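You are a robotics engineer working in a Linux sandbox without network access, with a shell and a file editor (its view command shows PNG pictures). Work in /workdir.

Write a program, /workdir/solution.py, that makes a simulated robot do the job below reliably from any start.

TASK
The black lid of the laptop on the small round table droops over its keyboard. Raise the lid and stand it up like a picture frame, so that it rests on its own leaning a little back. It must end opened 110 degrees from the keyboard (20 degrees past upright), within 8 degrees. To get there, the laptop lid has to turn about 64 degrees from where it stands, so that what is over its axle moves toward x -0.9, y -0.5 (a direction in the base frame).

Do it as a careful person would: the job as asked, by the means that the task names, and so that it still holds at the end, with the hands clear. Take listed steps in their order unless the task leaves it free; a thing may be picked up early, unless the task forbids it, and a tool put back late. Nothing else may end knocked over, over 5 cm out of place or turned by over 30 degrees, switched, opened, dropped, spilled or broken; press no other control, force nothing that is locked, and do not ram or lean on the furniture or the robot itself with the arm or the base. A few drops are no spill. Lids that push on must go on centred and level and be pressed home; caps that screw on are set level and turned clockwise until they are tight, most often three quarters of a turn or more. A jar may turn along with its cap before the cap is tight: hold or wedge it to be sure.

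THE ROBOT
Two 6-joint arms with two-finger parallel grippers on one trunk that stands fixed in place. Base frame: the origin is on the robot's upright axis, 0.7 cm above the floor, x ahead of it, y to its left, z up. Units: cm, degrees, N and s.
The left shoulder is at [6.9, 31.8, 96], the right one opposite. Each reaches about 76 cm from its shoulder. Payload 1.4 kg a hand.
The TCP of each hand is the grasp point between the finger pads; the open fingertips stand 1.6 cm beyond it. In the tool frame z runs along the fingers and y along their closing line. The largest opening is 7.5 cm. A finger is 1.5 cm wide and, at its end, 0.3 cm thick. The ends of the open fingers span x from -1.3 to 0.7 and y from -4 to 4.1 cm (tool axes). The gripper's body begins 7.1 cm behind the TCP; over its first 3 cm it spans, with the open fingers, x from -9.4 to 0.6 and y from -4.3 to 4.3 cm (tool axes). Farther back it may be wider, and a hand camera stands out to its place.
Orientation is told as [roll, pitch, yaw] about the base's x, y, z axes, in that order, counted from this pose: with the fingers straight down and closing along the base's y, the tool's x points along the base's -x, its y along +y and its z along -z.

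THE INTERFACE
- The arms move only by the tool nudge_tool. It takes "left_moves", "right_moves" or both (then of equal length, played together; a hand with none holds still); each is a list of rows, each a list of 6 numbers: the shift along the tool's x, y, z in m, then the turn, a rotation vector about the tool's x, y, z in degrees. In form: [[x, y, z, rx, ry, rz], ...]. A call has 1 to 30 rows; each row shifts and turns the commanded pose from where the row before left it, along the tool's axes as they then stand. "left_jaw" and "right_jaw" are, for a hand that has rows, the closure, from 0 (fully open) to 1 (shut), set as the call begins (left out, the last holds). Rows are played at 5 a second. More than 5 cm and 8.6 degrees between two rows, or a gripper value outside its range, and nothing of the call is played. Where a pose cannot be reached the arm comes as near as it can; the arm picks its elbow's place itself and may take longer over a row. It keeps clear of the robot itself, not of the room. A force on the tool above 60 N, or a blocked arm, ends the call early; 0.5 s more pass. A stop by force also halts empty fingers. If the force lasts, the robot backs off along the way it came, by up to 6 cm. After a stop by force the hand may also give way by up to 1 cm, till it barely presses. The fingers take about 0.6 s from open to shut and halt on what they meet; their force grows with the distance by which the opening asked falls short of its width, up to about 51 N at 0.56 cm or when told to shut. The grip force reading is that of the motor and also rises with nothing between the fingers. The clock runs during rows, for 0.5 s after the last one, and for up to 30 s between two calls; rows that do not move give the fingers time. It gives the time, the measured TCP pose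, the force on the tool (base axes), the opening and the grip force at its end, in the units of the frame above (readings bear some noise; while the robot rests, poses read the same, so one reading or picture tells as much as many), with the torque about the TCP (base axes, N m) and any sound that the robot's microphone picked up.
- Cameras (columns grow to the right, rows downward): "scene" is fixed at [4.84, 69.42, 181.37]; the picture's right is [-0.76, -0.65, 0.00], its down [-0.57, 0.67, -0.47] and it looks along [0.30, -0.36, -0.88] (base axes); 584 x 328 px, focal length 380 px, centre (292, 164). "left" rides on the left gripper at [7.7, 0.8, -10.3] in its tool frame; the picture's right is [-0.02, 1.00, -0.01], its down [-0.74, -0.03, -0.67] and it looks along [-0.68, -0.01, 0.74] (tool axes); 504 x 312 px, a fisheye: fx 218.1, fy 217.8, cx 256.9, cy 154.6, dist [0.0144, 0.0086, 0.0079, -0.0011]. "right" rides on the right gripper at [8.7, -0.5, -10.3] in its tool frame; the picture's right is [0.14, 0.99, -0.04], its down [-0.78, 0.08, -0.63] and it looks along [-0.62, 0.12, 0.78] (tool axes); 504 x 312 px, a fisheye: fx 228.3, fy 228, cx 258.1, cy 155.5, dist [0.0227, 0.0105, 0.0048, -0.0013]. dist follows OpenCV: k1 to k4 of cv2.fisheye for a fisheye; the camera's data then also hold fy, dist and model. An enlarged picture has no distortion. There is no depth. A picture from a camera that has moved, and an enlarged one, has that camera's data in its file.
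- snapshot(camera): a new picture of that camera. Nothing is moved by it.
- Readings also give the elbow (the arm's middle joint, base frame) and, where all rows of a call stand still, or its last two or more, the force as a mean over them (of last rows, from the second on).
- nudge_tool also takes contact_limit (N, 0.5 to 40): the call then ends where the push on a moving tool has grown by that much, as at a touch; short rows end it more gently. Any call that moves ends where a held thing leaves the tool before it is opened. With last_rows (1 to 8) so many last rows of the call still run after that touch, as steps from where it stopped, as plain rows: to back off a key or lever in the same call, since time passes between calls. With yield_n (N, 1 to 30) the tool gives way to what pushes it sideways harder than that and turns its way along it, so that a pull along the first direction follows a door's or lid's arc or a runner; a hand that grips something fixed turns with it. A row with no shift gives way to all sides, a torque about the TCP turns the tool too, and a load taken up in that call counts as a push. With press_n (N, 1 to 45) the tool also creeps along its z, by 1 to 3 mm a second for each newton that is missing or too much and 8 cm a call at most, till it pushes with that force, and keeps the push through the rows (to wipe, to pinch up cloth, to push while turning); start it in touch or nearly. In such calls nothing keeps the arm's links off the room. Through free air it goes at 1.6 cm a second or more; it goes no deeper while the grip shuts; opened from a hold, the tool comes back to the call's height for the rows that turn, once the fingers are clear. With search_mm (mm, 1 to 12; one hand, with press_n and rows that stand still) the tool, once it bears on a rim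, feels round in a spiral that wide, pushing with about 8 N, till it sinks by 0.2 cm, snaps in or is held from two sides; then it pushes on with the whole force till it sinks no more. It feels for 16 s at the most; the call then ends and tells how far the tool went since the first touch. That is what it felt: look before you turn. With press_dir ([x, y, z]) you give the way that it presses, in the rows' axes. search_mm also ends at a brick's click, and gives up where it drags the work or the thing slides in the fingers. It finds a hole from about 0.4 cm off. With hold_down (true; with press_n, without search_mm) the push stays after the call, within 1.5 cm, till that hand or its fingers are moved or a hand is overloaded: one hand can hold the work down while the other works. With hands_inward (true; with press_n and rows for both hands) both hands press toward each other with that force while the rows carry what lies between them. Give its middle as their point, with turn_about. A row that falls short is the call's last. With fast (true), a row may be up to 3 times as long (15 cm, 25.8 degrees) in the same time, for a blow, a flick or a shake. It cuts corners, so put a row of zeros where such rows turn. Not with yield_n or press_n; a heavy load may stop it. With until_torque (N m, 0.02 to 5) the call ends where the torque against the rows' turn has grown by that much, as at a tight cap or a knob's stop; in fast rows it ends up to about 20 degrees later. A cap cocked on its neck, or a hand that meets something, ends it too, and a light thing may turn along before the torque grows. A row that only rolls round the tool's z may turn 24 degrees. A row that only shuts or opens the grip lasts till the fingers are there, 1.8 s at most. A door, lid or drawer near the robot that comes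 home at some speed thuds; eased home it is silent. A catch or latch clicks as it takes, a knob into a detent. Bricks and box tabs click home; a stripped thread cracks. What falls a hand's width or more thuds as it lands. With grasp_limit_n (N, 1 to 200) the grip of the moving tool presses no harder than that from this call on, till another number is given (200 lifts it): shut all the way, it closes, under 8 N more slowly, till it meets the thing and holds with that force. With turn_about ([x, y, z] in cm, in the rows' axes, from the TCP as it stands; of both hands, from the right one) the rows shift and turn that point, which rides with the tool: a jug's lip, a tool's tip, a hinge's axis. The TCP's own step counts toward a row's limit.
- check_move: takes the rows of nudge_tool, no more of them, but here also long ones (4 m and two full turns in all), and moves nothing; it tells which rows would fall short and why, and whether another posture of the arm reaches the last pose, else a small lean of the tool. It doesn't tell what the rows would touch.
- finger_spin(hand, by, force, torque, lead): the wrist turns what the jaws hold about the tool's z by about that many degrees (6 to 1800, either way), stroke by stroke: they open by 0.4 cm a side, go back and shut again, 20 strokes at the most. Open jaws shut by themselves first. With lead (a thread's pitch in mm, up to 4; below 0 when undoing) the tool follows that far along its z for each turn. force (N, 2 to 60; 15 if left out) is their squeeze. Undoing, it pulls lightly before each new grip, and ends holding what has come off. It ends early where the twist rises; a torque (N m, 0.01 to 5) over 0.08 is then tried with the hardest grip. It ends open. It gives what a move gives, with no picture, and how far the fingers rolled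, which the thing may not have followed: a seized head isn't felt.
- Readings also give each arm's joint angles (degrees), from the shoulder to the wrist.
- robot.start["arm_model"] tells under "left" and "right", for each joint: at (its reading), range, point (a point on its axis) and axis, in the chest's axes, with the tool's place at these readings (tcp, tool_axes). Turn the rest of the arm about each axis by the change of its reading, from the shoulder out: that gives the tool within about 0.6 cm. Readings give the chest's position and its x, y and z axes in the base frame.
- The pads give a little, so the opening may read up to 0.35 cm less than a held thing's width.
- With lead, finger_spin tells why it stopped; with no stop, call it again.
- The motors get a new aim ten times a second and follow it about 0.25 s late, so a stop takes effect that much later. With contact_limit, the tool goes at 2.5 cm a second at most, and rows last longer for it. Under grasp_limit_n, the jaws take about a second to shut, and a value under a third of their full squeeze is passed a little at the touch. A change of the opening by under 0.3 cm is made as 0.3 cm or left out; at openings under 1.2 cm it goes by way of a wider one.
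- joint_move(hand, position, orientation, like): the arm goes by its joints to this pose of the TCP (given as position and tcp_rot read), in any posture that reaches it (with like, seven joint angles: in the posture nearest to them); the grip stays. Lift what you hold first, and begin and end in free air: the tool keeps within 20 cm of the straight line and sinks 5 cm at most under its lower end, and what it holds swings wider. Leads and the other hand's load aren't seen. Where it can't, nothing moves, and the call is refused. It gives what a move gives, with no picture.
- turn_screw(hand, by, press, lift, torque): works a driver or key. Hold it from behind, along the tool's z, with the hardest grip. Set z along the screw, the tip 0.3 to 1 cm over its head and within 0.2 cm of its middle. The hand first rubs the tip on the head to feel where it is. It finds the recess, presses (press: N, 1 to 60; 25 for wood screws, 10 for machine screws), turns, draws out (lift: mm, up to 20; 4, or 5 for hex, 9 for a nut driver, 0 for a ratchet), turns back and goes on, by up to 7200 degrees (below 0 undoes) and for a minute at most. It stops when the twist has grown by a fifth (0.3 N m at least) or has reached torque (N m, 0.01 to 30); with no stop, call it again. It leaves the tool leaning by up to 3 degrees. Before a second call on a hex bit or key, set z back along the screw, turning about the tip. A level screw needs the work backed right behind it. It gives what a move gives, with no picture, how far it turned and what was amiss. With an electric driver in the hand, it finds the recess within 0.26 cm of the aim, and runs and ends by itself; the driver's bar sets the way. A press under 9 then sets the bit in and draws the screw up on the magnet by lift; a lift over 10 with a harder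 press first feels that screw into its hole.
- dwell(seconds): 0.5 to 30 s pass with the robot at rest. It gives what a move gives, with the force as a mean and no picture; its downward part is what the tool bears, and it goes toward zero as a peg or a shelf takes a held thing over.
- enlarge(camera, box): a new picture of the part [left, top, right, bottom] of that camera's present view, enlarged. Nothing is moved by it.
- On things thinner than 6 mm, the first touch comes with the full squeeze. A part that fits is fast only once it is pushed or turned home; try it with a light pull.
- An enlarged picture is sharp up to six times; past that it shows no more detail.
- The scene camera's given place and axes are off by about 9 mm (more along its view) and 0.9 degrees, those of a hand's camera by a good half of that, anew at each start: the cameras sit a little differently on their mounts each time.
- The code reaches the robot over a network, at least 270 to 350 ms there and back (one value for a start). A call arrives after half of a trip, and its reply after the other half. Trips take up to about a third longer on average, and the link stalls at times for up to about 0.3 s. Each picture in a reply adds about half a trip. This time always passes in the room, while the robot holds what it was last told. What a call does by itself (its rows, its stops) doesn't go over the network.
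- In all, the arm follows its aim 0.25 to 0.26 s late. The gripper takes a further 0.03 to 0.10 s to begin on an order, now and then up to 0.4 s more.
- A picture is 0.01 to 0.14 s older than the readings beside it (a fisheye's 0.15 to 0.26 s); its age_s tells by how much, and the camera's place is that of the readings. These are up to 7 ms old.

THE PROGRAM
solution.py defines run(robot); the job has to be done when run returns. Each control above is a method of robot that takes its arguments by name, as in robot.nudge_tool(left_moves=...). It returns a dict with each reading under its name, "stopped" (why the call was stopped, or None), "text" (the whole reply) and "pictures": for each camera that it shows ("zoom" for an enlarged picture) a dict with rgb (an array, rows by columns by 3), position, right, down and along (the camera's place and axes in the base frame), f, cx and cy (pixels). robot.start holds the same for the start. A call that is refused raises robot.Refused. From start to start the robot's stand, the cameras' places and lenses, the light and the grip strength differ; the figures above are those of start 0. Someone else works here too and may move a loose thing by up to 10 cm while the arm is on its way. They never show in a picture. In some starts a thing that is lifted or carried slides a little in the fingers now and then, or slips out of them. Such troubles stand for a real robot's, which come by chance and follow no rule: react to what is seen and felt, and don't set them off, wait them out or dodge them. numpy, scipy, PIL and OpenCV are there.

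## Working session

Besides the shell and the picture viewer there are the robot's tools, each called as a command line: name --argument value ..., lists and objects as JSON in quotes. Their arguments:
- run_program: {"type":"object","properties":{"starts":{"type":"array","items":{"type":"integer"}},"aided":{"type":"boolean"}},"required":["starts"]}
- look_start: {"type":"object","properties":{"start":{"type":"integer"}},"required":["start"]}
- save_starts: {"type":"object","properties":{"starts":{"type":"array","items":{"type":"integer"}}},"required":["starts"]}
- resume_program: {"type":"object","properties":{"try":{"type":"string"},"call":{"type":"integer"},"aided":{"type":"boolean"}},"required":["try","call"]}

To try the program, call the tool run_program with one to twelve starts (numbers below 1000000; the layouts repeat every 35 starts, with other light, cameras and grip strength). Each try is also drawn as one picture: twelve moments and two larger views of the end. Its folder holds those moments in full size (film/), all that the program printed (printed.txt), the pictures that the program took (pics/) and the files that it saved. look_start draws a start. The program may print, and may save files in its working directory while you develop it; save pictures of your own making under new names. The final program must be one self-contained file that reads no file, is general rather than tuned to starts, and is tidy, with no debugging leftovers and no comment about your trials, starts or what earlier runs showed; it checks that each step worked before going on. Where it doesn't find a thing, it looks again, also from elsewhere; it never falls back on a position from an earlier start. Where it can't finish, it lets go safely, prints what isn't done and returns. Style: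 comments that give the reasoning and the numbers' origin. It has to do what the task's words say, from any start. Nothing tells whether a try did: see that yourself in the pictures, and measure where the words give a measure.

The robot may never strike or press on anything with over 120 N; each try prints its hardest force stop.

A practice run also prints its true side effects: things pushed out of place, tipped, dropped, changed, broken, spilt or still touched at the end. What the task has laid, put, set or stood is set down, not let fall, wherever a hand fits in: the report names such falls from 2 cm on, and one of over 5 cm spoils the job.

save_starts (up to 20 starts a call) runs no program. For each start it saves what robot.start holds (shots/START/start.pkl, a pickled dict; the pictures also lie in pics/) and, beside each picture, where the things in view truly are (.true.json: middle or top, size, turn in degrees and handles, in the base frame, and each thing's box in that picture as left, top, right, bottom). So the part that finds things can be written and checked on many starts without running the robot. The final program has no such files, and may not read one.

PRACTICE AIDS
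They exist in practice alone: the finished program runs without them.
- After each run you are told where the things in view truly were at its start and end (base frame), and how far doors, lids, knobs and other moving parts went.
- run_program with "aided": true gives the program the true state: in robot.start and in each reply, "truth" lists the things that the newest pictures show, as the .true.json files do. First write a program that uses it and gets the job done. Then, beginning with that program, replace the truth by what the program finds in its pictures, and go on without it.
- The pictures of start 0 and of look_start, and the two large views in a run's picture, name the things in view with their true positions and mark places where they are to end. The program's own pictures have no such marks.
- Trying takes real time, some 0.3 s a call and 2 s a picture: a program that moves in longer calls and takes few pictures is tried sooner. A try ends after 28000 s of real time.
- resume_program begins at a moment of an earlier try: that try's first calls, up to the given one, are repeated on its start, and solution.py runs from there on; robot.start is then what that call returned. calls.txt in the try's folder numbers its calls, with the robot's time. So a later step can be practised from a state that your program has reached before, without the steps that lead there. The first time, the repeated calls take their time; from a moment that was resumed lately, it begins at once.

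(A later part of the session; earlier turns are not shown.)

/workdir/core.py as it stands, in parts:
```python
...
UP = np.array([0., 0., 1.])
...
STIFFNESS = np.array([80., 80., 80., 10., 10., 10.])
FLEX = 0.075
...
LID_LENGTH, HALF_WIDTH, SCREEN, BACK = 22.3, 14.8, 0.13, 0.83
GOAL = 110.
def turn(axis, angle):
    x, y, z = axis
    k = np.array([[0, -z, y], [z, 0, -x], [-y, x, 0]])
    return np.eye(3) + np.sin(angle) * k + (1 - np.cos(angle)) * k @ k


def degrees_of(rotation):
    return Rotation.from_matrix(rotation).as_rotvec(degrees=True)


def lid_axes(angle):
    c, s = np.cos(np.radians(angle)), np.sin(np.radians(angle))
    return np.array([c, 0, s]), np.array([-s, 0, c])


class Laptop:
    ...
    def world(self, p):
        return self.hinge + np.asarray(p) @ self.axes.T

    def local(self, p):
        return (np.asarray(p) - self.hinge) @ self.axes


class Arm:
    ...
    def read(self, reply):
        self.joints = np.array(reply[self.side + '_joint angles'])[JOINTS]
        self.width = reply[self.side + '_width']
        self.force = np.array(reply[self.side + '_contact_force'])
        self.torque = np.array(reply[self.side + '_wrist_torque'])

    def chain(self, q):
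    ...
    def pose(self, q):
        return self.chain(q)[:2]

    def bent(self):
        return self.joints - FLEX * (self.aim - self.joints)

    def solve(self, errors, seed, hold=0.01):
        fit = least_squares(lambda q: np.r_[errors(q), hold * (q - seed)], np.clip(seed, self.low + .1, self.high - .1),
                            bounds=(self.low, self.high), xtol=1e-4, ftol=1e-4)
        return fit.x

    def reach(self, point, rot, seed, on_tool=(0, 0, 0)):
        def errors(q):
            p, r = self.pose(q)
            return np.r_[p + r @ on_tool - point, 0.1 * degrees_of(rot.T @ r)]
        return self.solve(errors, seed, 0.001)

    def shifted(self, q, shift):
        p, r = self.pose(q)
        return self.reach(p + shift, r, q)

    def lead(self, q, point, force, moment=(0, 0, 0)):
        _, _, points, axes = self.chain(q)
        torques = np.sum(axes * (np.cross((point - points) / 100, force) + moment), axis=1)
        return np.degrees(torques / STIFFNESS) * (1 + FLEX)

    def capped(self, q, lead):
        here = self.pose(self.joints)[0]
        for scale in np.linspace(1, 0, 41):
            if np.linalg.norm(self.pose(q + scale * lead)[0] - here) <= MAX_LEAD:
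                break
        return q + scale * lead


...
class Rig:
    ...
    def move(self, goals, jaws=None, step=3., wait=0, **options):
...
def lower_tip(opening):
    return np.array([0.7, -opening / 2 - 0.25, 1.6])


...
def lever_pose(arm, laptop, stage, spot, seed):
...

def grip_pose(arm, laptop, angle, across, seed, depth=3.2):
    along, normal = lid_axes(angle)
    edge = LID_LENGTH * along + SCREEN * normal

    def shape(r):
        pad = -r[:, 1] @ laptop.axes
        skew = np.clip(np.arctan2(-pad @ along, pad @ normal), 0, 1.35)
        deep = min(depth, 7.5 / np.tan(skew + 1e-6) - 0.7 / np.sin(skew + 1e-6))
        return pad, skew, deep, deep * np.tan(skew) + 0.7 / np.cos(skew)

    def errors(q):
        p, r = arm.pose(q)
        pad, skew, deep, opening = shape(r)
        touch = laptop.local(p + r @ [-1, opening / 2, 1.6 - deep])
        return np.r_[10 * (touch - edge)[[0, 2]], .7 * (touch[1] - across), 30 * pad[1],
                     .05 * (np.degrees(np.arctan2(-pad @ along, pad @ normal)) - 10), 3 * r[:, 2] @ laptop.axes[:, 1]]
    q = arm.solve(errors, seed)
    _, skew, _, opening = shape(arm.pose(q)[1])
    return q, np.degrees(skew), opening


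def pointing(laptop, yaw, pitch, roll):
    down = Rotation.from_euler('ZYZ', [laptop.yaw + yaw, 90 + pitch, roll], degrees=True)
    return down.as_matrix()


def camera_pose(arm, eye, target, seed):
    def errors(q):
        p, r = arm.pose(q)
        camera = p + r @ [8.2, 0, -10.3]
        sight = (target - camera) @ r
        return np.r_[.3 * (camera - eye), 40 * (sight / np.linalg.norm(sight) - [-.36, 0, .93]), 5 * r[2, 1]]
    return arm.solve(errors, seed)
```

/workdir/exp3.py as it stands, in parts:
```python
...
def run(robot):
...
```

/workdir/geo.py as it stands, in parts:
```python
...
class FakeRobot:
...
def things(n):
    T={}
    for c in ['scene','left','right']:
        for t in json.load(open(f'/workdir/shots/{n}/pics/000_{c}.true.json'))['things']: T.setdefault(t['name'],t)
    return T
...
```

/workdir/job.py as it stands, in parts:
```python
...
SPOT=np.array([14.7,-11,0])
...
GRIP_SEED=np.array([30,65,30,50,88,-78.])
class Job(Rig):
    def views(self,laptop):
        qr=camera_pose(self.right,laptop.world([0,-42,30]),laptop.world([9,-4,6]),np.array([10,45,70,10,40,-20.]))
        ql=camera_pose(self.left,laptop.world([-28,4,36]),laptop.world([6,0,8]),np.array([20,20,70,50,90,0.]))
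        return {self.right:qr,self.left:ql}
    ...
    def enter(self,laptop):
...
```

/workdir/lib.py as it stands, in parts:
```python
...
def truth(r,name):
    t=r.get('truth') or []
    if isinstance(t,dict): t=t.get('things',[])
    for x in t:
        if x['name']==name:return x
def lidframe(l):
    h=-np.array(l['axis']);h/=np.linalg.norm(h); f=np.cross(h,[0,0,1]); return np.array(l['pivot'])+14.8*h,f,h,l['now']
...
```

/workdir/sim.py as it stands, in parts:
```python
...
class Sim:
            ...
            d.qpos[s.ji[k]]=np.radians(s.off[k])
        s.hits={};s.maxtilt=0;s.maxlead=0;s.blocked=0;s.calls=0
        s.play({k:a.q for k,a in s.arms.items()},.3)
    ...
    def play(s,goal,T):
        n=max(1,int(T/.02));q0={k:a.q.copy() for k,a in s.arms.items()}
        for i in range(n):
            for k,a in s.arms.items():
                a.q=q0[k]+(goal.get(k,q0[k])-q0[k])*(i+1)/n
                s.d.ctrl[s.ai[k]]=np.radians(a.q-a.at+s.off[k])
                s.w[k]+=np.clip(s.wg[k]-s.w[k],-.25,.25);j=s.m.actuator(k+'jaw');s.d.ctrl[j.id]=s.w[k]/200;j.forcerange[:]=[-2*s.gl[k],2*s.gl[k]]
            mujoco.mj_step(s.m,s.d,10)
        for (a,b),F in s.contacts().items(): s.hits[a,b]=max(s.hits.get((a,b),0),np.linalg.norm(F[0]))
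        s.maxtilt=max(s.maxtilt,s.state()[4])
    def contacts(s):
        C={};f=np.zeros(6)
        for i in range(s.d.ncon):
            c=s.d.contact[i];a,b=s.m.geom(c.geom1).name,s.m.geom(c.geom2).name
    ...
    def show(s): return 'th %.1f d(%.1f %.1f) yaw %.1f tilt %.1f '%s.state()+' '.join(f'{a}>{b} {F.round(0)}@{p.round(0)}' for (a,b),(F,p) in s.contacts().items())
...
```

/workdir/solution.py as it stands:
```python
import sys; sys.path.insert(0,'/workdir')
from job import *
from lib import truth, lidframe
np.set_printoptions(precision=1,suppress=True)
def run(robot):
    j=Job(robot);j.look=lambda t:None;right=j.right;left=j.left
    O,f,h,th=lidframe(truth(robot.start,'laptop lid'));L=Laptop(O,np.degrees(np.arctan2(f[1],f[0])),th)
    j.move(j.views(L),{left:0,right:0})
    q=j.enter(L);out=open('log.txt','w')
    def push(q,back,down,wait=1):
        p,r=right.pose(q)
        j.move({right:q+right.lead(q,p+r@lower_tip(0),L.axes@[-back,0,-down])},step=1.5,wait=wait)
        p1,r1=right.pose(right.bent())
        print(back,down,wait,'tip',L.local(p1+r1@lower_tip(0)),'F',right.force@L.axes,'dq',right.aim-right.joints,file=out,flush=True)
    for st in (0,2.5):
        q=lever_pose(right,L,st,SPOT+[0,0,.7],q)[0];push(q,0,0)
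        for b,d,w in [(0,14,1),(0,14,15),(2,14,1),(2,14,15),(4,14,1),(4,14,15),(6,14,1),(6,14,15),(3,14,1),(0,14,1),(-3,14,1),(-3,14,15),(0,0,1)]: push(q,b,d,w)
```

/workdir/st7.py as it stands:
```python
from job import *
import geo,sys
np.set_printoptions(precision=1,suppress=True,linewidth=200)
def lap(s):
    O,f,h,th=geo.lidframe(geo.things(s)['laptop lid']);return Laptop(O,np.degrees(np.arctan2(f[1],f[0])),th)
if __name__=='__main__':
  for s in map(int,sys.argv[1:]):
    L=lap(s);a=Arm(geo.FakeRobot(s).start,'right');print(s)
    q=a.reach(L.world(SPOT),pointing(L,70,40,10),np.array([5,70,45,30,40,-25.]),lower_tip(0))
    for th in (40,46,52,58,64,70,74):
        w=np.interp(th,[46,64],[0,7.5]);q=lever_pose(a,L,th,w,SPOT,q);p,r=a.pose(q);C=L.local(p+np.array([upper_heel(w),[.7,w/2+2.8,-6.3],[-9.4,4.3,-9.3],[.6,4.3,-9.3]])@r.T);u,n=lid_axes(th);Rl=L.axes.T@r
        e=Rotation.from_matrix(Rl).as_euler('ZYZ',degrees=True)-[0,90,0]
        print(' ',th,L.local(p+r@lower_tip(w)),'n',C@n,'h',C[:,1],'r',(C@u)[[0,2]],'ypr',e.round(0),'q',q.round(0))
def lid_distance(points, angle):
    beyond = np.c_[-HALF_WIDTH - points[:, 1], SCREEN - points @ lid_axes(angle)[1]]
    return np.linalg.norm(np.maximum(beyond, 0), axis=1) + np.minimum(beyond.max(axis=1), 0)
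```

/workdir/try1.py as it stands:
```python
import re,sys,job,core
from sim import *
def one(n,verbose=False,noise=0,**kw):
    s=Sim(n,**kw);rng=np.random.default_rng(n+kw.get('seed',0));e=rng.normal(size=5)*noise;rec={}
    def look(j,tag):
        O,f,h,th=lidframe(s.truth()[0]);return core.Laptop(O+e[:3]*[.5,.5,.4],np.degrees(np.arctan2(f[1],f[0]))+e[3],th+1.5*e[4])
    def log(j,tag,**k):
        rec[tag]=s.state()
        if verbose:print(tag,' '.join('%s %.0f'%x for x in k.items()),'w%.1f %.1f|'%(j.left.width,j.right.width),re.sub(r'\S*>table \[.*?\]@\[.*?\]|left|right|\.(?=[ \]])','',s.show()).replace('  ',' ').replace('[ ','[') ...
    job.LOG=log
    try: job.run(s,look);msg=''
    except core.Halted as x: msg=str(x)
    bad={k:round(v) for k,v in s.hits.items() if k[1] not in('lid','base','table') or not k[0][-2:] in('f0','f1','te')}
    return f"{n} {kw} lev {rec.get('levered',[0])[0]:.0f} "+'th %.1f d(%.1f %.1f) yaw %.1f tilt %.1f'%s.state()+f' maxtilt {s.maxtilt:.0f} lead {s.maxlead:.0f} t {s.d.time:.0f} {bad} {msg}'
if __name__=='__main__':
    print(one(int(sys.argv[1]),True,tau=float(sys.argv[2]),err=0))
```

run_program --starts '[36]' --aided true

```text
start 36: the program ran to its end; ended at 88 s after 33 calls; force stops 0; side effects: laptop is still touched; picture: runs/019_start36/film.png
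truly, at the start (base frame, cm): laptop lid middle [59.5, -9.8, 85.4], turned to 62.9 degrees (shut 0.0, open 130.0); parts carton middle [59.4, 22.8, 78.1], turned 93.0 degrees; laptop cable plug middle [59.5, -25.8, 74.5], turned 165.0 degrees; adapter lead middle [59.6, -31.9, 74.0]; parts box lid middle [57.4, 12.2, 78.3], turned 99.0 degrees; small parts box middle [57.4, 12.2, 76.1], turned 99.0 degrees; small screwdriver middle [33.9, 4.4, 74.4], turned -121.0 degrees; small screwdriver middle [32.5, -1.7, 74.4], turned 71.0 degrees; laptop middle [66.1, -11.6, 74.4], turned 165.0 degrees; usb cable middle [72.5, -22.5, 74.2]; water bottle middle [72.9, 11.6, 87.3], turned 109.0 degrees; bottle cap middle [72.9, 11.6, 102.1], turned 109.0 degrees
truly, at the end (base frame, cm): laptop lid middle [59.6, -9.8, 85.3], turned to 62.2 degrees (shut 0.0, open 130.0); laptop cable plug middle [59.5, -25.8, 74.5], turned 165.0 degrees; usb cable middle [72.5, -22.5, 74.2]; adapter lead middle [59.6, -31.9, 74.0]; laptop middle [66.1, -11.6, 74.4], turned 165.0 degrees; usb plug middle [80.3, -8.9, 74.1], turned 95.0 degrees; small screwdriver middle [32.5, -1.7, 74.4], turned 71.0 degrees; small screwdriver middle [33.9, 4.4, 74.4], turned -121.0 degrees; small parts box middle [57.4, 12.2, 76.1], turned 99.0 degrees; parts box lid middle [57.4, 12.2, 78.3], turned 99.0 degrees; water bottle middle [72.9, 11.6, 87.3], turned 109.0 degrees; parts carton middle [59.4, 22.8, 78.1], turned 93.0 degrees; bottle cap middle [72.9, 11.6, 102.1], turned 109.0 degrees
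truly, parts that move: laptop lid turns from 0 (shut) to 130 (open) degrees: 62.9 at the start, 62.2 to 62.9 on the way, 62.2 at the end
```

```bash
cd /workdir && cat runs/019_start36/log.txt
```

```text
0 0 1 tip [ 14.6 -11.1   1.3] F [-7.5 -0.3  1.3] dq [ 0.2  0.9 -0.8 -0.1  0.5  0.2]
0 14 1 tip [ 14.9 -11.3   0.7] F [ 6.   0.  12.7] dq [ 0.2  5.9  2.7  5.5  9.5 -3.4]
0 14 15 tip [ 14.9 -11.3   0.7] F [ 5.6 -0.4 13.1] dq [ 0.2  5.9  2.7  5.5  9.5 -3.4]
2 14 1 tip [ 14.9 -11.3   0.7] F [ 8.6 -1.2 12.5] dq [ 0.5  6.3  2.9  7.4  8.3 -3.2]
2 14 15 tip [ 15.  -11.3   0.7] F [ 6.6 -0.5 14.2] dq [ 0.5  6.3  2.9  7.5  8.4 -3.2]
4 14 1 tip [ 14.9 -11.2   0.7] F [ 7.3 -0.4 14.4] dq [ 0.8  6.4  3.5  8.8  7.1 -3. ]
4 14 15 tip [ 14.9 -11.2   0.7] F [ 6.9 -0.8 14.2] dq [ 0.8  6.4  3.5  8.8  7.1 -3. ]
6 14 1 tip [ 14.  -11.1   0.7] F [-3.6 -0.4 16. ] dq [ 1.1  6.6  3.9  8.5  7.3 -2.7]
6 14 15 tip [ 13.9 -11.1   0.7] F [ 0.1 -0.8 15.5] dq [ 1.1  6.6  3.9  8.3  7.3 -2.7]
3 14 1 tip [ 13.9 -11.1   0.7] F [-2.4 -0.3 14.9] dq [ 0.6  6.2  3.2  5.9  9.2 -3.3]
0 14 1 tip [ 14.  -11.1   0.7] F [ 1.3 -0.7 13.9] dq [ 0.2  5.9  2.5  3.6 11.1 -3.7]
-3 14 1 tip [ 14.  -11.4   0.6] F [-6.9 -1.9 14.8] dq [-0.   5.   2.9 -0.  13.  -3.5]
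-3 14 15 tip [ 14.  -11.4   0.6] F [-7.8 -0.6 15.4] dq [-0.   5.   2.9 -0.  13.  -3.5]
0 0 1 tip [ 14.5 -11.    0.6] F [ 1.5 -0.3  0. ] dq [ 0.1 -0.3  0.2 -0.3  0.6 -0.3]
0 0 1 tip [ 14.7 -11.    0.5] F [ 5.  -0.7 -1.5] dq [ 0.2  0.7 -2.1  2.   0.6 -0.6]
0 14 1 tip [ 14.8 -11.3   0.6] F [ 5.4  1.8 12.8] dq [ 0.2  7.   0.7  6.6  7.5 -1.4]
0 14 15 tip [ 14.8 -11.3   0.6] F [ 3.9  0.9 13.5] dq [ 0.2  7.   0.7  6.7  7.5 -1.4]
2 14 1 tip [ 13.1 -10.9   0.6] F [ 4.  -0.  14.7] dq [ 0.2  5.2  5.3  2.9  8.3 -1.1]
2 14 15 tip [ 13.  -10.8   0.6] F [ 2.2  0.5 15.1] dq [ 0.2  5.2  5.3  2.8  8.4 -1.1]
4 14 1 tip [ 10.6 -10.3   0.6] F [-4.5 -0.  15.7] dq [ 0.2  6.2  3.6  2.   9.8 -1.8]
4 14 15 tip [ 10.6 -10.3   0.6] F [-3.8 -0.4 16.5] dq [ 0.2  6.2  3.6  2.   9.8 -1.8]
6 14 1 tip [ 8.7 -9.9  0.5] F [ 5.   1.  16.2] dq [ 0.2  6.8  2.5  2.  10.5 -2.5]
6 14 15 tip [ 8.7 -9.9  0.5] F [ 2.7 -0.1 17. ] dq [ 0.2  6.8  2.4  2.  10.5 -2.5]
3 14 1 tip [ 10.2 -10.1   0.6] F [-4.6 -1.2 16.1] dq [ 0.   5.6  3.9  0.2 11.1 -2.8]
0 14 1 tip [ 13.8 -10.5   0.6] F [ 4.6  1.6 13.1] dq [-0.2  5.4  3.6  3.6  9.3 -1.8]
-3 14 1 tip [ 16.6 -11.6   0.7] F [-7.6 -0.9 12.9] dq [-0.1  5.7  1.7  5.7  7.2 -1.5]
-3 14 15 tip [ 16.6 -11.7   0.7] F [-3.9  0.2 12.2] dq [-0.1  5.7  1.7  5.7  7.1 -1.5]
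0 0 1 tip [ 14.7 -11.    0.6] F [ 6.7  1.6 -0.5] dq [ 0.1  0.6 -1.7  1.5  0.5  0.3]
```

```bash
cd /workdir && cat > t.py <<'E'
import sim,exp3,os,sys
for mu in (.01,.3):
    s=sim.Sim(36,tau=.6,mu=mu,pad=mu,err=0)
    exp3.run(s);print(mu,s.show());print(''.join(l for l in open('log.txt') if l.split()[2]=='1'))
E
python t.py; rm log.txt
```

```text
0.01 th 62.9 d(-0.0 -0.0) yaw -0.0 tilt 0.0 leftf1>table [ 0.  0. -1.]@[-2. -8. -2.]
0 0 1 tip [ 14.6 -11.4   0.9] F [-18.6  -1.6   3.1] dq [ 0.4  0.5 -0.6 -0.4  0.4  0.3]
0 14 1 tip [ 14.6 -11.6  -0. ] F [-10.3  -1.1  14.9] dq [ 0.4  5.5  2.5  4.7  9.3 -3. ]
2 14 1 tip [ 13.7 -11.3  -0. ] F [-4.2 -1.3 14.9] dq [ 0.6  5.7  2.8  4.5  9.3 -2.9]
4 14 1 tip [ 12.2 -10.8  -0. ] F [ 5.4 -1.5 14.1] dq [ 0.6  5.7  3.2  3.6 10.1 -2.9]
6 14 1 tip [ 10.7 -10.3  -0. ] F [ 7.2 -1.7 14.2] dq [ 0.6  5.7  3.2  2.7 11.1 -3.1]
3 14 1 tip [ 11.3 -10.2  -0. ] F [ 1.4 -0.6 13.4] dq [ 0.1  5.1  2.7  2.4 12.9 -3.5]
0 14 1 tip [ 13.4 -10.5  -0. ] F [-6.9  1.  13.7] dq [-0.4  5.1  2.4  3.9 11.2 -3.8]
-3 14 1 tip [ 15.8 -11.2  -0. ] F [-7.1  1.2 12.6] dq [-0.6  4.9  2.4  5.1  9.3 -3.5]
0 0 1 tip [ 14.7 -11.    0.3] F [-1.7  0.2 -0.4] dq [-0.1 -0.2 -0.1  0.3 -0.4  0.4]
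0 0 1 tip [ 14.9 -11.4   1. ] F [-47.1  -5.2  -0.5] dq [ 0.6  0.5 -0.6  0.4  0.4 -0.3]
0 14 1 tip [ 14.6 -11.8  -0. ] F [-21.5  -3.   13.1] dq [ 0.5  5.5  2.6  4.8  7.3 -1.4]
2 14 1 tip [ 13.  -11.4  -0. ] F [-9.  -2.1 14.3] dq [ 0.6  5.8  2.9  4.2  7.9 -0.9]
4 14 1 tip [ 11.  -10.9  -0. ] F [ 9.5 -0.7 15.5] dq [ 0.6  6.   3.3  2.7  8.6 -1.3]
6 14 1 tip [  8.7 -10.5  -0. ] F [16.  -0.4 16.1] dq [ 0.6  6.1  3.3  1.1  9.7 -1.7]
3 14 1 tip [ 10.2 -10.1  -0. ] F [ 3.4  0.1 14.5] dq [ 0.1  5.5  2.8  1.3 11.3 -2.6]
0 14 1 tip [ 13.3 -10.4  -0. ] F [-15.9  -0.4  13.1] dq [-0.4  5.3  2.6  3.7  9.2 -1.9]
-3 14 1 tip [ 16.2 -11.4  -0. ] F [-24.5  -1.3  11.5] dq [-0.6  4.9  2.3  4.9  6.7 -1.2]
0 0 1 tip [ 14.7 -11.1   0.1] F [-12.6  -1.   -1.2] dq [-0.1 -0.3 -0.4  0.4 -0.4  0.4]

0.3 th 62.9 d(-0.0 -0.1) yaw -0.3 tilt 0.0 leftf1>table [ 0.  0. -1.]@[-2. -8. -2.]
0 0 1 tip [ 14.6 -11.4   0.9] F [-18.6  -1.6   3.1] dq [ 0.4  0.5 -0.6 -0.4  0.4  0.3]
0 14 1 tip [ 14.6 -11.6  -0. ] F [-10.4  -1.1  14.9] dq [ 0.4  5.5  2.5  4.7  9.2 -3. ]
2 14 1 tip [ 14.6 -11.6  -0. ] F [-8.3 -1.1 14.9] dq [ 0.8  5.8  2.8  6.4  8.  -2.9]
4 14 1 tip [ 14.6 -11.7  -0. ] F [-5.3 -1.2 14.8] dq [ 1.1  6.1  3.2  8.   6.7 -2.7]
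6 14 1 tip [ 13.6 -11.5  -0. ] F [ 2.2 -1.8 14.5] dq [ 1.4  6.2  3.6  7.8  7.  -2.5]
3 14 1 tip [ 13.5 -11.4  -0. ] F [-0.1 -1.8 14.3] dq [ 0.9  5.7  3.1  5.1  9.1 -2.8]
0 14 1 tip [ 13.5 -11.4  -0. ] F [-3.1 -1.8 14.4] dq [ 0.4  5.3  2.5  2.4 11.  -3. ]
-3 14 1 tip [ 13.6 -11.4  -0. ] F [-6.4 -1.7 14.4] dq [-0.1  4.9  2.  -0.1 12.8 -3.3]
0 0 1 tip [ 14.4 -11.5   0.1] F [-8.6 -1.2  0.2] dq [ 0.4 -0.3 -0.5 -0.4  0.1  0.3]
0 0 1 tip [ 14.9 -11.4   0.9] F [-44.5  -5.   -0.6] dq [ 0.6  0.4 -0.6  0.4  0.4 -0.3]
0 14 1 tip [ 14.6 -11.8  -0. ] F [-21.3  -2.9  13.2] dq [ 0.5  5.5  2.6  4.8  7.2 -1.4]
2 14 1 tip [ 14.6 -11.8  -0. ] F [-19.   -2.9  13.2] dq [ 0.9  5.8  3.   7.1  6.2 -0.9]
4 14 1 tip [ 14.5 -11.9  -0. ] F [-15.5  -2.8  13.3] dq [ 1.2  6.1  3.3  9.4  5.2 -0.4]
6 14 1 tip [ 13.2 -11.6  -0. ] F [-2.5 -2.4 14.3] dq [1.4 6.4 3.7 9.1 5.8 0.2]
3 14 1 tip [ 13.1 -11.6  -0. ] F [-3.1 -2.2 14.5] dq [ 0.9  6.   3.2  5.2  7.2 -0.6]
0 14 1 tip [ 13.1 -11.6  -0. ] F [-5.8 -2.2 14.5] dq [ 0.4  5.6  2.7  1.5  8.5 -1.4]
-3 14 1 tip [ 13.1 -11.6  -0. ] F [-9.  -2.1 14.5] dq [-0.1  5.1  2.2 -2.1  9.9 -2.2]
0 0 1 tip [ 14.4 -11.6   0.1] F [-17.2  -2.5  -0.9] dq [ 0.4 -0.2 -0.5 -0.4 -0.3 -0.3]
```

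```bash
cd /workdir && ls runs/019_start36/film runs/018_start36/film
```

```text
runs/018_start36/film:
00_0s.png
01_10s.png
02_28s.png
03_38s.png
04_49s.png
05_66s.png
06_77s.png
07_94s.png
08_103s.png
09_118s.png
10_138s.png
11_140s.png

runs/019_start36/film:
00_0s.png
01_8s.png
02_21s.png
03_27s.png
04_32s.png
05_38s.png
06_53s.png
07_60s.png
08_66s.png
09_71s.png
10_86s.png
11_88s.png
```

```bash
cd /workdir && cat > exp3.py <<'E'
import sys; sys.path.insert(0,'/workdir')
from job import *
import core
from lib import truth, lidframe
np.set_printoptions(precision=1,suppress=True)
def run(robot):
    j=Job(robot);j.look=lambda t:None;right=j.right;left=j.left
    O,f,h,th=lidframe(truth(robot.start,'laptop lid'));L=Laptop(O,np.degrees(np.arctan2(f[1],f[0])),th)
    j.move(j.views(L),{left:0,right:0})
    q=j.enter(L);out=open('log.txt','w')
    def push(q,back,down,w):
        p,r=right.pose(q)
        j.move({right:q+right.lead(q,p+r@lower_tip(w),L.axes@[-back,0,-down])},{right:w},step=2,wait=1)
        p1,r1=right.pose(right.bent())
        return L.local(p1+r1@lower_tip(w))
    for w,yaw,pitch,roll in [(0,74,26,68),(0,74,28,55),(0,74,32,45),(0,76,36,35),(0,80,39,13),(0,80,39,-15),(0,74,38,60),(3,74,26,68),(3,74,30,50),(3,76,36,35),(3,82,39,15),(7.5,80,36,30),(7.5,86,39,11)]:
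        core.LEVER=np.array([[0,w,yaw,pitch,roll]]*2)
        q=lever_pose(right,L,0,SPOT+[1,0,1.2],q)[0];push(q,0,0,w)
        q=lever_pose(right,L,0,SPOT+[1,0,.6],q)[0]
        a=push(q,0,14,w);b=push(q,3.5,14,w);push(q,0,0,w)
        print(w,yaw,pitch,roll,a,b-a,file=out,flush=True)
E
cp exp3.py solution.py
```

```text
(no output)
```

run_program --starts '[36]' --aided true

```text
start 36: the program ran to its end; ended at 127 s after 57 calls; force stops 0; side effects: none; picture: runs/020_start36/film.png
truly, at the start (base frame, cm): laptop lid middle [59.5, -9.8, 85.4], turned to 62.9 degrees (shut 0.0, open 130.0); parts carton middle [59.4, 22.8, 78.1], turned 93.0 degrees; laptop cable plug middle [59.5, -25.8, 74.5], turned 165.0 degrees; adapter lead middle [59.6, -31.9, 74.0]; parts box lid middle [57.4, 12.2, 78.3], turned 99.0 degrees; small parts box middle [57.4, 12.2, 76.1], turned 99.0 degrees; small screwdriver middle [33.9, 4.4, 74.4], turned -121.0 degrees; small screwdriver middle [32.5, -1.7, 74.4], turned 71.0 degrees; laptop middle [66.1, -11.6, 74.4], turned 165.0 degrees; usb cable middle [72.5, -22.5, 74.2]; water bottle middle [72.9, 11.6, 87.3], turned 109.0 degrees; bottle cap middle [72.9, 11.6, 102.1], turned 109.0 degrees
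truly, at the end (base frame, cm): laptop lid middle [59.6, -9.8, 85.3], turned to 62.4 degrees (shut 0.0, open 130.0); laptop cable plug middle [59.5, -25.8, 74.5], turned 165.0 degrees; usb cable middle [72.6, -22.5, 74.2]; adapter lead middle [59.6, -31.9, 74.0]; laptop middle [66.1, -11.6, 74.4], turned 165.0 degrees; usb plug middle [80.3, -8.9, 74.1], turned 95.0 degrees; small screwdriver middle [32.5, -1.7, 74.4], turned 71.0 degrees; small screwdriver middle [33.9, 4.4, 74.4], turned -121.0 degrees; small parts box middle [57.4, 12.2, 76.1], turned 99.0 degrees; parts box lid middle [57.4, 12.2, 78.3], turned 99.0 degrees; water bottle middle [72.9, 11.6, 87.3], turned 109.0 degrees; parts carton middle [59.4, 22.8, 78.1], turned 93.0 degrees; bottle cap middle [72.9, 11.6, 102.1], turned 109.0 degrees
truly, parts that move: laptop lid turns from 0 (shut) to 130 (open) degrees: 62.9 at the start, 62.1 to 62.9 on the way, 62.4 at the end
```

```bash
cd /workdir && cat runs/020_start36/log.txt
```

```text
0 74 26 68 [ 16.  -11.3   0.7] [-0.1 -0.  -0.1]
0 74 28 55 [ 15.7 -11.2   0.7] [-0.1  0.  -0. ]
0 74 32 45 [ 15.9 -11.4   0.7] [-1.1  0.4 -0.1]
0 76 36 35 [ 15.9 -11.2   0.7] [-2.6  0.7 -0.1]
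0 80 39 13 [ 15.6 -11.3   0.6] [-3.  1. -0.]
0 80 39 -15 [ 15.5 -11.1   0.8] [-2.7  0.8 -0.1]
0 74 38 60 [ 15.5 -11.1   0.7] [-1.   0.4 -0. ]
3 74 26 68 [ 15.6 -11.    0.7] [-0.   0.1  0. ]
3 74 30 50 [ 15.6 -11.3   0.7] [-0.   0.1 -0. ]
3 76 36 35 [ 15.9 -11.3   0.8] [-2.8  0.8 -0.1]
3 82 39 15 [ 15.6 -11.2   0.7] [-3.   0.8 -0.1]
7.5 80 36 30 [ 15.7 -11.2   0.7] [-2.5  0.8  0. ]
7.5 86 39 11 [ 15.8 -11.3   0.6] [-0.9  0.4  0. ]
```

```bash
cd /workdir && cat > st11.py <<'E'
from st7 import *
for s in (8,31,3,33,36,0):
  L=lap(s);a=Arm(geo.FakeRobot(s).start,'left');print(s,'shoulder',L.local([6.9,31.8,96]),'bottle',L.local(geo.things(s)['water bottle']['centre']))
  for th in (55,65,75,90):
    o=[]
    for ac in (0,6,11):
        q,sk,w=grip_pose(a,L,th,ac,GRIP_SEED);p,r=a.pose(q);o.append(f'sk {sk:.0f} h{L.local(p)[1]:.0f} z.h {(r[:,2]@L.axes)[1]:.2f}')
    print('  ',th,' | '.join(o),q.round(0),(r[:,0]@L.axes))
E
python st11.py
```

```text
8 shoulder [-59.   25.5  19.8] bottle [12.2 24.6 12.1]
   55 sk 77 h2 z.h -0.40 | sk 77 h7 z.h -0.31 | sk 77 h12 z.h -0.24 [ 28.  71.  24.  35.  85. -82.] [ 0.2  1.  -0.2]
   65 sk 74 h1 z.h -0.32 | sk 70 h7 z.h -0.25 | sk 68 h12 z.h -0.19 [ 29.  68.  24.  44.  88. -81.] [ 0.1  1.  -0.1]
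   75 sk 60 h1 z.h -0.27 | sk 56 h7 z.h -0.20 | sk 54 h12 z.h -0.15 [ 31.  65.  24.  52.  90. -79.] [ 0.1  1.  -0.1]
   90 sk 37 h1 z.h -0.19 | sk 33 h7 z.h -0.12 | sk 30 h12 z.h -0.08 [ 32.  60.  24.  65.  93. -76.] [ 0.   1.  -0.1]
31 shoulder [-59.5  22.   20.7] bottle [ 9.4 22.9 12.1]
   55 sk 77 h2 z.h -0.35 | sk 77 h7 z.h -0.27 | sk 77 h12 z.h -0.20 [ 26.  72.  24.  36.  85. -84.] [ 0.1  1.  -0.1]
   65 sk 72 h1 z.h -0.28 | sk 69 h7 z.h -0.21 | sk 67 h12 z.h -0.15 [ 28.  69.  24.  45.  88. -83.] [ 0.1  1.  -0.1]
   75 sk 58 h1 z.h -0.23 | sk 55 h7 z.h -0.16 | sk 53 h12 z.h -0.12 [ 29.  65.  24.  52.  90. -81.] [ 0.1  1.  -0.1]
   90 sk 35 h1 z.h -0.15 | sk 31 h7 z.h -0.10 | sk 29 h12 z.h -0.06 [ 30.  61.  24.  66.  93. -79.] [ 0.   1.  -0.1]
3 shoulder [-54.5  20.6  20.5] bottle [11.6 23.1 12.1]
   55 sk 75 h1 z.h -0.27 | sk 72 h7 z.h -0.20 | sk 70 h12 z.h -0.14 [ 25.  68.  24.  52.  87. -83.] [ 0.1  1.  -0.1]
   65 sk 61 h1 z.h -0.21 | sk 58 h7 z.h -0.15 | sk 57 h12 z.h -0.10 [ 26.  65.  24.  59.  89. -82.] [ 0.1  1.  -0.1]
   75 sk 47 h1 z.h -0.18 | sk 44 h7 z.h -0.12 | sk 42 h12 z.h -0.08 [ 26.  62.  24.  67.  90. -81.] [ 0.   1.  -0.1]
   90 sk 25 h1 z.h -0.09 | sk 22 h7 z.h -0.05 | sk 20 h12 z.h -0.03 [ 28.  51.  38.  70.  93. -79.] [ 0.  1. -0.]
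33 shoulder [-56.4  22.9  19.7] bottle [10.5 26.6 12.1]
   55 sk 77 h1 z.h -0.34 | sk 77 h7 z.h -0.26 | sk 76 h12 z.h -0.18 [ 20.  68.  24.  45.  87. -82.] [ 0.1  1.  -0.1]
   65 sk 67 h1 z.h -0.28 | sk 64 h7 z.h -0.21 | sk 62 h12 z.h -0.15 [ 21.  65.  27.  50.  88. -81.] [ 0.1  1.  -0.1]
   75 sk 53 h1 z.h -0.22 | sk 50 h7 z.h -0.16 | sk 48 h12 z.h -0.11 [ 22.  63.  24.  60.  90. -80.] [ 0.1  1.  -0.1]
   90 sk 31 h1 z.h -0.14 | sk 27 h7 z.h -0.08 | sk 25 h12 z.h -0.05 [ 24.  56.  29.  70.  93. -77.] [ 0.  1. -0.]
36 shoulder [-57.3  25.8  20.8] bottle [11.7 24.2 12.1]
   55 sk 77 h2 z.h -0.39 | sk 77 h7 z.h -0.30 | sk 77 h12 z.h -0.23 [ 28.  70.  24.  41.  85. -81.] [ 0.2  1.  -0.2]
   65 sk 70 h1 z.h -0.31 | sk 66 h7 z.h -0.24 | sk 64 h12 z.h -0.19 [ 29.  68.  24.  48.  88. -79.] [ 0.1  1.  -0.1]
   75 sk 56 h1 z.h -0.27 | sk 52 h7 z.h -0.19 | sk 50 h12 z.h -0.14 [ 31.  64.  24.  56.  90. -78.] [ 0.1  1.  -0.1]
   90 sk 34 h1 z.h -0.17 | sk 29 h7 z.h -0.11 | sk 26 h12 z.h -0.07 [ 33.  60.  24.  69.  93. -75.] [ 0.   1.  -0.1]
0 shoulder [-36.5  18.3  21.2] bottle [14.4 23.3 12.1]
   55 sk 45 h1 z.h -0.16 | sk 44 h7 z.h -0.10 | sk 43 h12 z.h -0.05 [-18.  47.  55.  70.  89. -79.] [ 0.   1.  -0.1]
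   65 sk 35 h1 z.h -0.13 | sk 33 h7 z.h -0.07 | sk 33 h12 z.h -0.03 [-17.  39.  63.  70.  90. -79.] [ 0.  1. -0.]
   75 sk 24 h1 z.h -0.08 | sk 23 h7 z.h -0.04 | sk 22 h12 z.h -0.02 [-16.  32.  71.  70.  91. -77.] [ 0.  1. -0.]
   90 sk 8 h1 z.h 0.01 | sk 7 h7 z.h 0.02 | sk 6 h12 z.h 0.02 [-13.  20.  87.  67.  93. -75.] [-0.  1.  0.]
```

```bash
cd /workdir && cp job.py job_old.py && cp core.py core_old.py && python - <<'E'
s=open('sim.py').read()
s=s.replace("""        s.hits={};s.maxtilt=0""","""        s.tipg={m.geom(f'{k}f{j}_{i}').id:(k,pad if i=='p' else mu) for k in s.arms for j in(0,1) for i in(0,'p')}
        for g in s.tipg: m.geom_priority[g]=2
        s.hits={};s.maxtilt=0""")
s=s.replace("""            mujoco.mj_step(s.m,s.d,10)
""","""            mujoco.mj_step(s.m,s.d,10)
            for (g1,g2),fr in zip(s.d.contact.geom,s.d.contact.frame):
                for g in(g1,g2):
                    if g in s.tipg:
                        k,mu=s.tipg[g];s.m.geom_friction[g,0]=mu if abs(s.d.body(k+'tool').xmat[1::3]@fr[:3])>.65 else .02
""")
open('sim.py','w').write(s)
s=open('core.py').read()
s=s.replace("""    def capped(self""","""    def wrench(self, q, point, lead):
        _, _, points, axes = self.chain(q)
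        rows = np.c_[np.cross(axes, (point - points) / 100), axes]
        torques = np.radians(lead) / (1 + FLEX) * STIFFNESS
        return np.split(np.linalg.solve(rows, torques), 2)

    def push(self, q, point, lead):
        _, _, points, axes = self.chain(q)
        rows = np.cross(axes, (point - points) / 100) / STIFFNESS[:, None]
        return np.linalg.lstsq(rows, np.radians(lead) / (1 + FLEX), rcond=None)[0]

    def capped(self""")
i=s.index('def grip_pose');j=s.index('def pointing')
s=s[:i]+'''def skew_of(rot, laptop, angle):
    along, normal = lid_axes(angle)
    pad = rot[:, 1] @ laptop.axes * np.sign(rot[:, 1] @ laptop.axes @ normal + 2 * rot[:, 1] @ laptop.axes @ -along)
    return np.degrees(np.arctan2(-pad @ along, pad @ normal))


def hook_pose(arm, laptop, angle, point, on_tool, seed):
    def errors(q):
        p, r = arm.pose(q)
        off = laptop.local(p + r @ on_tool) - point
        return np.r_[[10, 2, 10] * off, 30 * r[:, 1] @ laptop.axes[:, 1],
                     .05 * (skew_of(r, laptop, angle) - 15), 3 * r[:, 2] @ laptop.axes[:, 1]]
    return arm.solve(errors, seed)


'''+s[j:]
open('core.py','w').write(s)
E
cat > job.py <<'E'
from core import *
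LOG=lambda *a,**k:None
SPOT=np.array([14.5,-11,0])
TIP=np.array([0,0,1.6])
HOOK_SEED=np.array([30,65,30,50,88,-78.]);SIDE=1;ACROSS=0.
class Job(Rig):
    def views(self,laptop):
        qr=camera_pose(self.right,laptop.world([0,-42,30]),laptop.world([9,-4,6]),np.array([10,45,70,10,40,-20.]))
        ql=camera_pose(self.left,laptop.world([-28,4,36]),laptop.world([6,0,8]),np.array([20,20,70,50,90,0.]))
        return {self.right:qr,self.left:ql}
    def stop_pose(self,laptop,p):
        return self.left.reach(laptop.world(p),pointing(laptop,-20,35,90),np.array([35,60,90,-30,97,-85.]),TIP)
    def tip(self,laptop):
        p,r=self.right.pose(self.right.bent())
        return laptop.local(p+r@lower_tip(self.right.width))
    def press(self,laptop,q,force,opening=0):
        p,r=self.right.pose(q)
        return self.right.capped(q,self.right.lead(q,p+r@lower_tip(opening),laptop.axes@force))
    def enter(self,laptop):
        left,right=self.left,self.right
        q=lever_pose(right,laptop,0,SPOT,np.array([5,70,45,20,45,25.]))[0]
        way=[right.shifted(q,laptop.axes@d) for d in ([-4,-14,11],[-2,-10,4.5],[-.5,-4,3],[0,0,1.7])]
        self.move({right:way[0],left:self.stop_pose(laptop,[-8,-6,12])},{right:0,left:0})
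        self.move({right:way[1],left:self.stop_pose(laptop,[-3,-8,3])},step=2)
        self.look('near')
        self.move({right:way[2],left:self.stop_pose(laptop,[-2.5,-8,0])},step=2)
        self.move({right:way[3],left:self.stop_pose(laptop,[-2.5,-8,-2.5])},step=1.5)
        self.move({right:self.press(laptop,q,[0,0,-10])},step=1.5,wait=1)
        spot=np.r_[SPOT[:2],self.tip(laptop)[2]]
        LOG(self,'seated',z=spot[2]*10,f=self.tip(laptop)[0]*10)
        return q,spot
    def lever(self,laptop,q,spot):
        left,right=self.left,self.right
        stop=self.stop_pose(laptop,[0,-8,-1.4]);rear=laptop.world([0,-8,-1.4])
        def stroke(stages,q):
            force,moment=np.zeros(3),np.zeros(3);k=waited=0
            while waited<5:
                q,opening=lever_pose(right,laptop,stages[k],spot,q)
                p,r=right.pose(q);tip=p+r@lower_tip(opening)
                roll=max(0,-moment@laptop.axes[:,1]);force[2]=-13-2*roll
                self.move({right:right.capped(q,right.lead(q,tip,force,moment)),left:stop+left.lead(stop,rear,laptop.axes@[np.clip(7*roll-3,2,24),0,-4])},{right:opening},step=1.5,wait=1)
                bent=right.bent();lag=degrees_of(right.pose(bent)[1]@r.T)@laptop.axes[:,1];off=self.tip(laptop)-spot
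                force,moment=right.wrench(q,tip,right.aim-bent-.25*(q-bent))
                LOG(self,'lever',s=stages[k]*100,roll=roll*100,lag=lag,f=off[0]*10,h=off[1]*10,z=off[2]*10,F=force@laptop.axes[:,0])
                waited+=1
                if k==len(stages)-1:
                    if lag<1.5 and off[0]<.3: break
                elif lag<5 and off[0]<1.5: k,waited=k+1,0
            return q
        if laptop.angle<54:
            q=stroke([0,.7,1],q)
            q=lever_pose(right,laptop,0,spot,q)[0]
            self.move({right:self.press(laptop,q,[0,0,-4]),left:stop},{right:0},step=2)
        q=lever_pose(right,laptop,2,spot+[0,0,.7],q)[0]
        self.move({right:q,left:stop},step=2)
        q=stroke([2,2.5,3,3.5,4,4.4,4.7,5,5.5,6],q)
        q=lever_pose(right,laptop,4.5,spot,q)[0]
        self.move({right:self.press(laptop,q,[0,0,-4],6),left:self.stop_pose(laptop,[-2.5,-8,0])},step=2)
        q=lever_pose(right,laptop,2,spot+[0,0,1],q)[0]
        self.move({right:q},{right:0},step=2)
        q=lever_pose(right,laptop,0,spot+[0,0,1],q)[0]
        self.move({right:q},step=2)
        return lever_pose(right,laptop,0,spot,q)[0]
    def pull(self,laptop,seat):
        left,right=self.left,self.right
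        angle=laptop.angle;way=np.sign(GOAL-angle)
        along,normal=lid_axes(angle)
        edge=LID_LENGTH*along+(SCREEN if way>0 else BACK)*normal+[0,ACROSS,0]
        pad=np.array([-.3,SIDE*way*3.75,-1.]);q=HOOK_SEED
        for _ in range(3):
            q=hook_pose(left,laptop,angle,edge,pad,q)
            skew=np.radians(np.clip(skew_of(left.pose(q)[1],laptop,angle),5,78))
            pad[2]=1.6-min(3,7.5/np.tan(skew)-.7/np.sin(skew))
        q=hook_pose(left,laptop,angle,edge,pad,q)
        r=left.pose(q)[1];side=r[:,1]*SIDE*way*2
        self.move({left:left.shifted(q,side-8*r[:,2]+2*UP)},{left:7.5})
        self.look('hook')
        self.move({left:left.shifted(q,side-3*r[:,2])},step=2)
        self.move({left:left.shifted(q,side+.5*r[:,2]),right:self.press(laptop,seat,[0,0,-15])},step=1.5)
        def touch():
            p,r=left.pose(left.bent());return p+r@pad
        def angle_of(point):
            f,_,z=laptop.local(point);return np.degrees(np.arctan2(z,f))
        LOG(self,'straddle',skew=np.degrees(skew),depth=16-10*pad[2],est=angle_of(touch()))
        self.move({left:q+left.lead(q,laptop.world(edge),laptop.axes@(-6*along))},step=1.5,wait=1)
        bias=angle-angle_of(touch()) if skew>.8 else 0
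        force=stuck=0
        for k in range(30):
            point=laptop.local(touch());step=np.clip(GOAL-angle,-4,4)
            point=turn([0,-1,0],np.radians(step))@[point[0],ACROSS,point[2]]
            q=hook_pose(left,laptop,angle+step,point,pad,q)
            along,normal=lid_axes(angle+step);skew=skew_of(left.pose(q)[1],laptop,angle)
            inward=np.clip((force+2)*np.tan(np.radians(max(0,skew-28))),4+skew/15,15)
            lead=left.lead(q,laptop.world(point),laptop.axes@(way*force*normal-inward*along))
            self.move({left:left.capped(q,lead),right:self.press(laptop,seat,[way*min(6,.5*force),0,-min(27,15+force)])},step=1.5,wait=1)
            before,angle=angle,angle_of(touch())+bias
            radius=np.hypot(*laptop.local(touch())[::2])
            force=np.clip(way*left.push(left.bent(),touch(),left.aim-left.bent())@laptop.axes@lid_axes(angle)[1],0,22)
            LOG(self,'pull',skew=skew,inward=inward,force=force,est=angle,r=radius*10)
            stuck=stuck+1 if way*(angle-before)<.5 and force>=22 else 0
            if way*(GOAL-angle)<1 or stuck>=2 or radius<LID_LENGTH-2.5: break
        q=left.bent();r=left.pose(q)[1];side=r[:,1]*SIDE*way*2
        self.move({left:q,right:self.press(laptop,seat,[0,0,-15])},step=2)
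        self.move({left:left.shifted(q,side-2*r[:,2])},step=2)
        self.move({left:left.shifted(q,side-8*r[:,2]+2*UP),right:self.press(laptop,seat,[0,0,-2])},step=2);LOG(self,'off')
def run(robot,look):
    job=Job(robot);left,right=job.left,job.right
    job.look=lambda tag:look(job,tag)
    laptop=job.look('start')
    job.move(job.views(laptop),{left:0,right:0})
    laptop=job.look('views')
    q,spot=job.enter(laptop)
    seat=job.lever(laptop,q,spot)
    job.move({left:job.stop_pose(laptop,[-10,-4,14])})
    for k in range(4):
        job.move({left:job.views(laptop)[left]})
        laptop=job.look('between');LOG(job,'levered' if k==0 else 'pulled')
        if abs(laptop.angle-GOAL)<3.5: break
        job.pull(laptop,seat)
    job.move({right:right.shifted(seat,laptop.axes@[0,-3,3])},step=2)
    job.move({right:right.shifted(seat,laptop.axes@[-2,-15,10])})
    v=job.views(laptop);job.move(v,{left:0,right:0})
    job.look('end');LOG(job,'end')
E
python try1.py 8 3 2>&1 | cut -c1-220
```

```text
seated z -0 f 143 w-0.0 -0.0| th 50.5 d(-0.0 0.0) yaw 0.0 tilt 0.0 f1>base [1  2 -10]@[14 -12 -0]
lever s 0 roll 0 lag 1 f -2 h -6 z -0 F 30 w-0.0 -0.0| th 50.5 d(0.0 0.0) yaw 0.0 tilt 0.0 f1>base [1  2 -13]@[14 -12 -0]
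lever s 70 roll 0 lag -4 f 4 h -1 z -0 F -8 w-0.0 5.2| th 50.5 d(0.0 0.0) yaw 0.1 tilt 0.0 f1>base [2 2 -9]@[15 -11 -0]
lever s 100 roll 177 lag -3 f 7 h -0 z -0 F -16 w-0.0 7.4| th 50.5 d(0.0 0.0) yaw 0.1 tilt 0.0 f0>base [6 0 -0]@[0 -8 -1] f1>base [1  1 -17]@[15 -11 -0]
lever s 100 roll 298 lag -4 f 14 h -1 z -0 F -18 w-0.0 7.4| th 50.5 d(0.8 0.0) yaw -0.1 tilt 0.0 f0>base [12 0 -0]@[1 -7 -1] f0>lid [-4 1 3]@[10 -12 12] f1>base [2 -1 -22]@[16 -11 -0]
lever s 100 roll 289 lag -4 f 14 h -1 z -0 F -19 w-0.0 7.4| th 50.5 d(0.8 0.0) yaw -0.1 tilt 0.0 f0>base [11 0 0]@[1 -7 -1] f0>lid [-4 1 4]@[10 -12 12] f1>base [-1 -2 -23]@[16 -11 -0]
lever s 100 roll 278 lag -4 f 14 h -1 z -0 F -21 w-0.0 7.4| th 50.5 d(0.8 0.0) yaw -0.1 tilt 0.0 f0>base [10 0 0]@[1 -7 -1] f0>lid [-5 1 4]@[10 -12 12] f1>base [-2 -2 -23]@[16 -11 -0]
lever s 100 roll 266 lag -4 f 14 h -1 z -0 F -23 w-0.0 7.4| th 50.5 d(0.8 0.0) yaw -0.1 tilt 0.0 f0>base [12 0 -0]@[1 -7 -1] f0>lid [-6 1 4]@[10 -12 12] f1>base [-4 -4 -22]@[16 -11 -0]
lever s 200 roll 0 lag 1 f -1 h -5 z -0 F 29 w-0.0 -0.0| th 50.5 d(0.8 0.0) yaw -0.0 tilt 0.0 f1>base [0  0 -13]@[14 -12 -0]
lever s 250 roll 0 lag -3 f 7 h 2 z -0 F 22 w-0.0 -0.0| th 50.5 d(0.8 0.0) yaw -0.0 tilt 0.0 f1>base [0 -0 -13]@[15 -11 -0]
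lever s 300 roll 0 lag -5 f 22 h -11 z -0 F 13 w-0.0 -0.0| th 50.5 d(0.8 0.0) yaw -0.1 tilt 0.0 plate>lid [-5 -0 2]@[13 -12 15] f1>base [0 -0 -15]@[17 -12 -0]
lever s 300 roll 0 lag -5 f 21 h -11 z -0 F 4 w-0.0 -0.0| th 50.5 d(0.7 -0.0) yaw -0.3 tilt 0.0 f0>base [1 -0 -0]@[1 -7 -1] plate>lid [-7 1 9]@[13 -12 15] f1>base [-0 -0 -22]@[17 -12 -0]
lever s 300 roll 0 lag -4 f 19 h -11 z -0 F -6 w-0.0 -0.0| th 50.6 d(0.7 -0.0) yaw -0.4 tilt 0.0 f0>base [5 -0 0]@[1 -7 -1] plate>lid [-10  1 14]@[13 -12 15] f1>base [-1  0 -27]@[16 -12 -0]
lever s 300 roll 0 lag 7 f -17 h -2 z -0 F -33 w-0.0 -0.0| th 52.2 d(0.6 -0.1) yaw -1.0 tilt 0.0 f0>base [8 -0 0]@[1 -7 -1] plate>lid [-12 -0 10]@[12 -13 15] f1>base [-0  0 -25]@[13 -11 -0]
lever s 300 roll 608 lag 7 f -17 h -2 z -0 F -59 w-0.0 -0.0| th 52.2 d(0.6 -0.1) yaw -0.9 tilt 0.0 f0>base [20 0 -0]@[1 -7 -1] plate>lid [-15  1  7]@[12 -13 15] f1>base [1  0 -34]@[13 -11 -0]
levered  w0.0 0.0| th 52.3 d(-0.5 -0.6) yaw -4.5 tilt 0.0 
straddle skew 78 depth 9 est 61 w7.5 -0.0| th 52.3 d(-0.5 -0.6) yaw -4.5 tilt 0.0 f1>lid [7 -1 -5]@[12 -1 18] f1>base [0  0 -15]@[14 -11 -0]
pull skew 86 inward 10 force 0 est 59 r 85 w7.5 -0.0| th 52.0 d(-0.2 -0.6) yaw -4.8 tilt 0.0 f0>lid [4 -0 -3]@[4 0 7] f1>base [0 -1 -15]@[14 -11 -0]
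off  w7.5 -0.0| th 52.0 d(-0.2 -0.6) yaw -4.8 tilt 0.0 f1>base [0 -0 -2]@[14 -11 -0]
pulled  w7.5 -0.0| th 52.0 d(-0.2 -0.6) yaw -4.8 tilt 0.0 f1>base [0 -1 -2]@[14 -11 -0]
straddle skew 78 depth 9 est 60 w7.5 -0.0| th 52.0 d(-0.2 -0.6) yaw -4.9 tilt 0.0 f1>lid [1 0 -4]@[13 -1 18] f1>base [0 -1 -15]@[14 -11 -0]
pull skew 102 inward 11 force 0 est 49 r 164 w7.5 -0.0| th 50.3 d(-0.2 -0.6) yaw -4.9 tilt 0.0 f0>lid [4 -0 -3]@[10 -1 13] f1>base [0 -1 -15]@[14 -11 -0]
off  w7.5 -0.0| th 50.3 d(-0.2 -0.6) yaw -4.9 tilt 0.0 f1>base [0 -1 -2]@[14 -11 -0]
pulled  w7.5 -0.0| th 50.3 d(-0.2 -0.6) yaw -4.9 tilt 0.0 f1>base [0 -1 -2]@[14 -11 -0]
straddle skew 78 depth 9 est 59 w7.5 -0.0| th 50.3 d(-0.2 -0.6) yaw -4.9 tilt 0.0 f1>lid [1 -0 -4]@[13 -1 18] f1>base [0 -0 -15]@[14 -11 -0]
pull skew 105 inward 11 force 0 est 47 r 170 w7.5 -0.0| th 49.4 d(-0.2 -0.6) yaw -4.9 tilt 0.0 f0>lid [4 -0 -4]@[10 -1 14] f1>base [0 -0 -15]@[14 -11 -0]
off  w7.5 -0.0| th 49.4 d(-0.2 -0.6) yaw -4.9 tilt 0.0 f1>base [0 -1 -2]@[14 -11 -0]
pulled  w7.5 -0.0| th 49.4 d(-0.2 -0.6) yaw -4.9 tilt 0.0 f1>base [0 -1 -2]@[14 -11 -0]
straddle skew 78 depth 9 est 59 w7.5 -0.0| th 49.3 d(-0.2 -0.6) yaw -5.0 tilt 0.0 f1>lid [1 -0 -4]@[14 -1 17] f1>base [0 -0 -15]@[14 -11 -0]
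pull skew 107 inward 11 force 0 est 46 r 171 w7.5 -0.0| th 48.6 d(-0.2 -0.6) yaw -5.0 tilt 0.0 f0>lid [5 -0 -4]@[10 -1 13] f1>base [0 -0 -15]@[14 -11 -0]
off  w7.5 -0.0| th 48.6 d(-0.2 -0.6) yaw -5.0 tilt 0.0 f1>base [0 -1 -2]@[14 -11 -0]
end  w0.0 0.0| th 48.6 d(-0.2 -0.6) yaw -5.0 tilt 0.0 
8 {'tau': 3.0, 'err': 0} lev 52 th 48.6 d(-0.2 -0.6) yaw -5.0 tilt 0.0 maxtilt 0 lead 19 t 125 {} 
```

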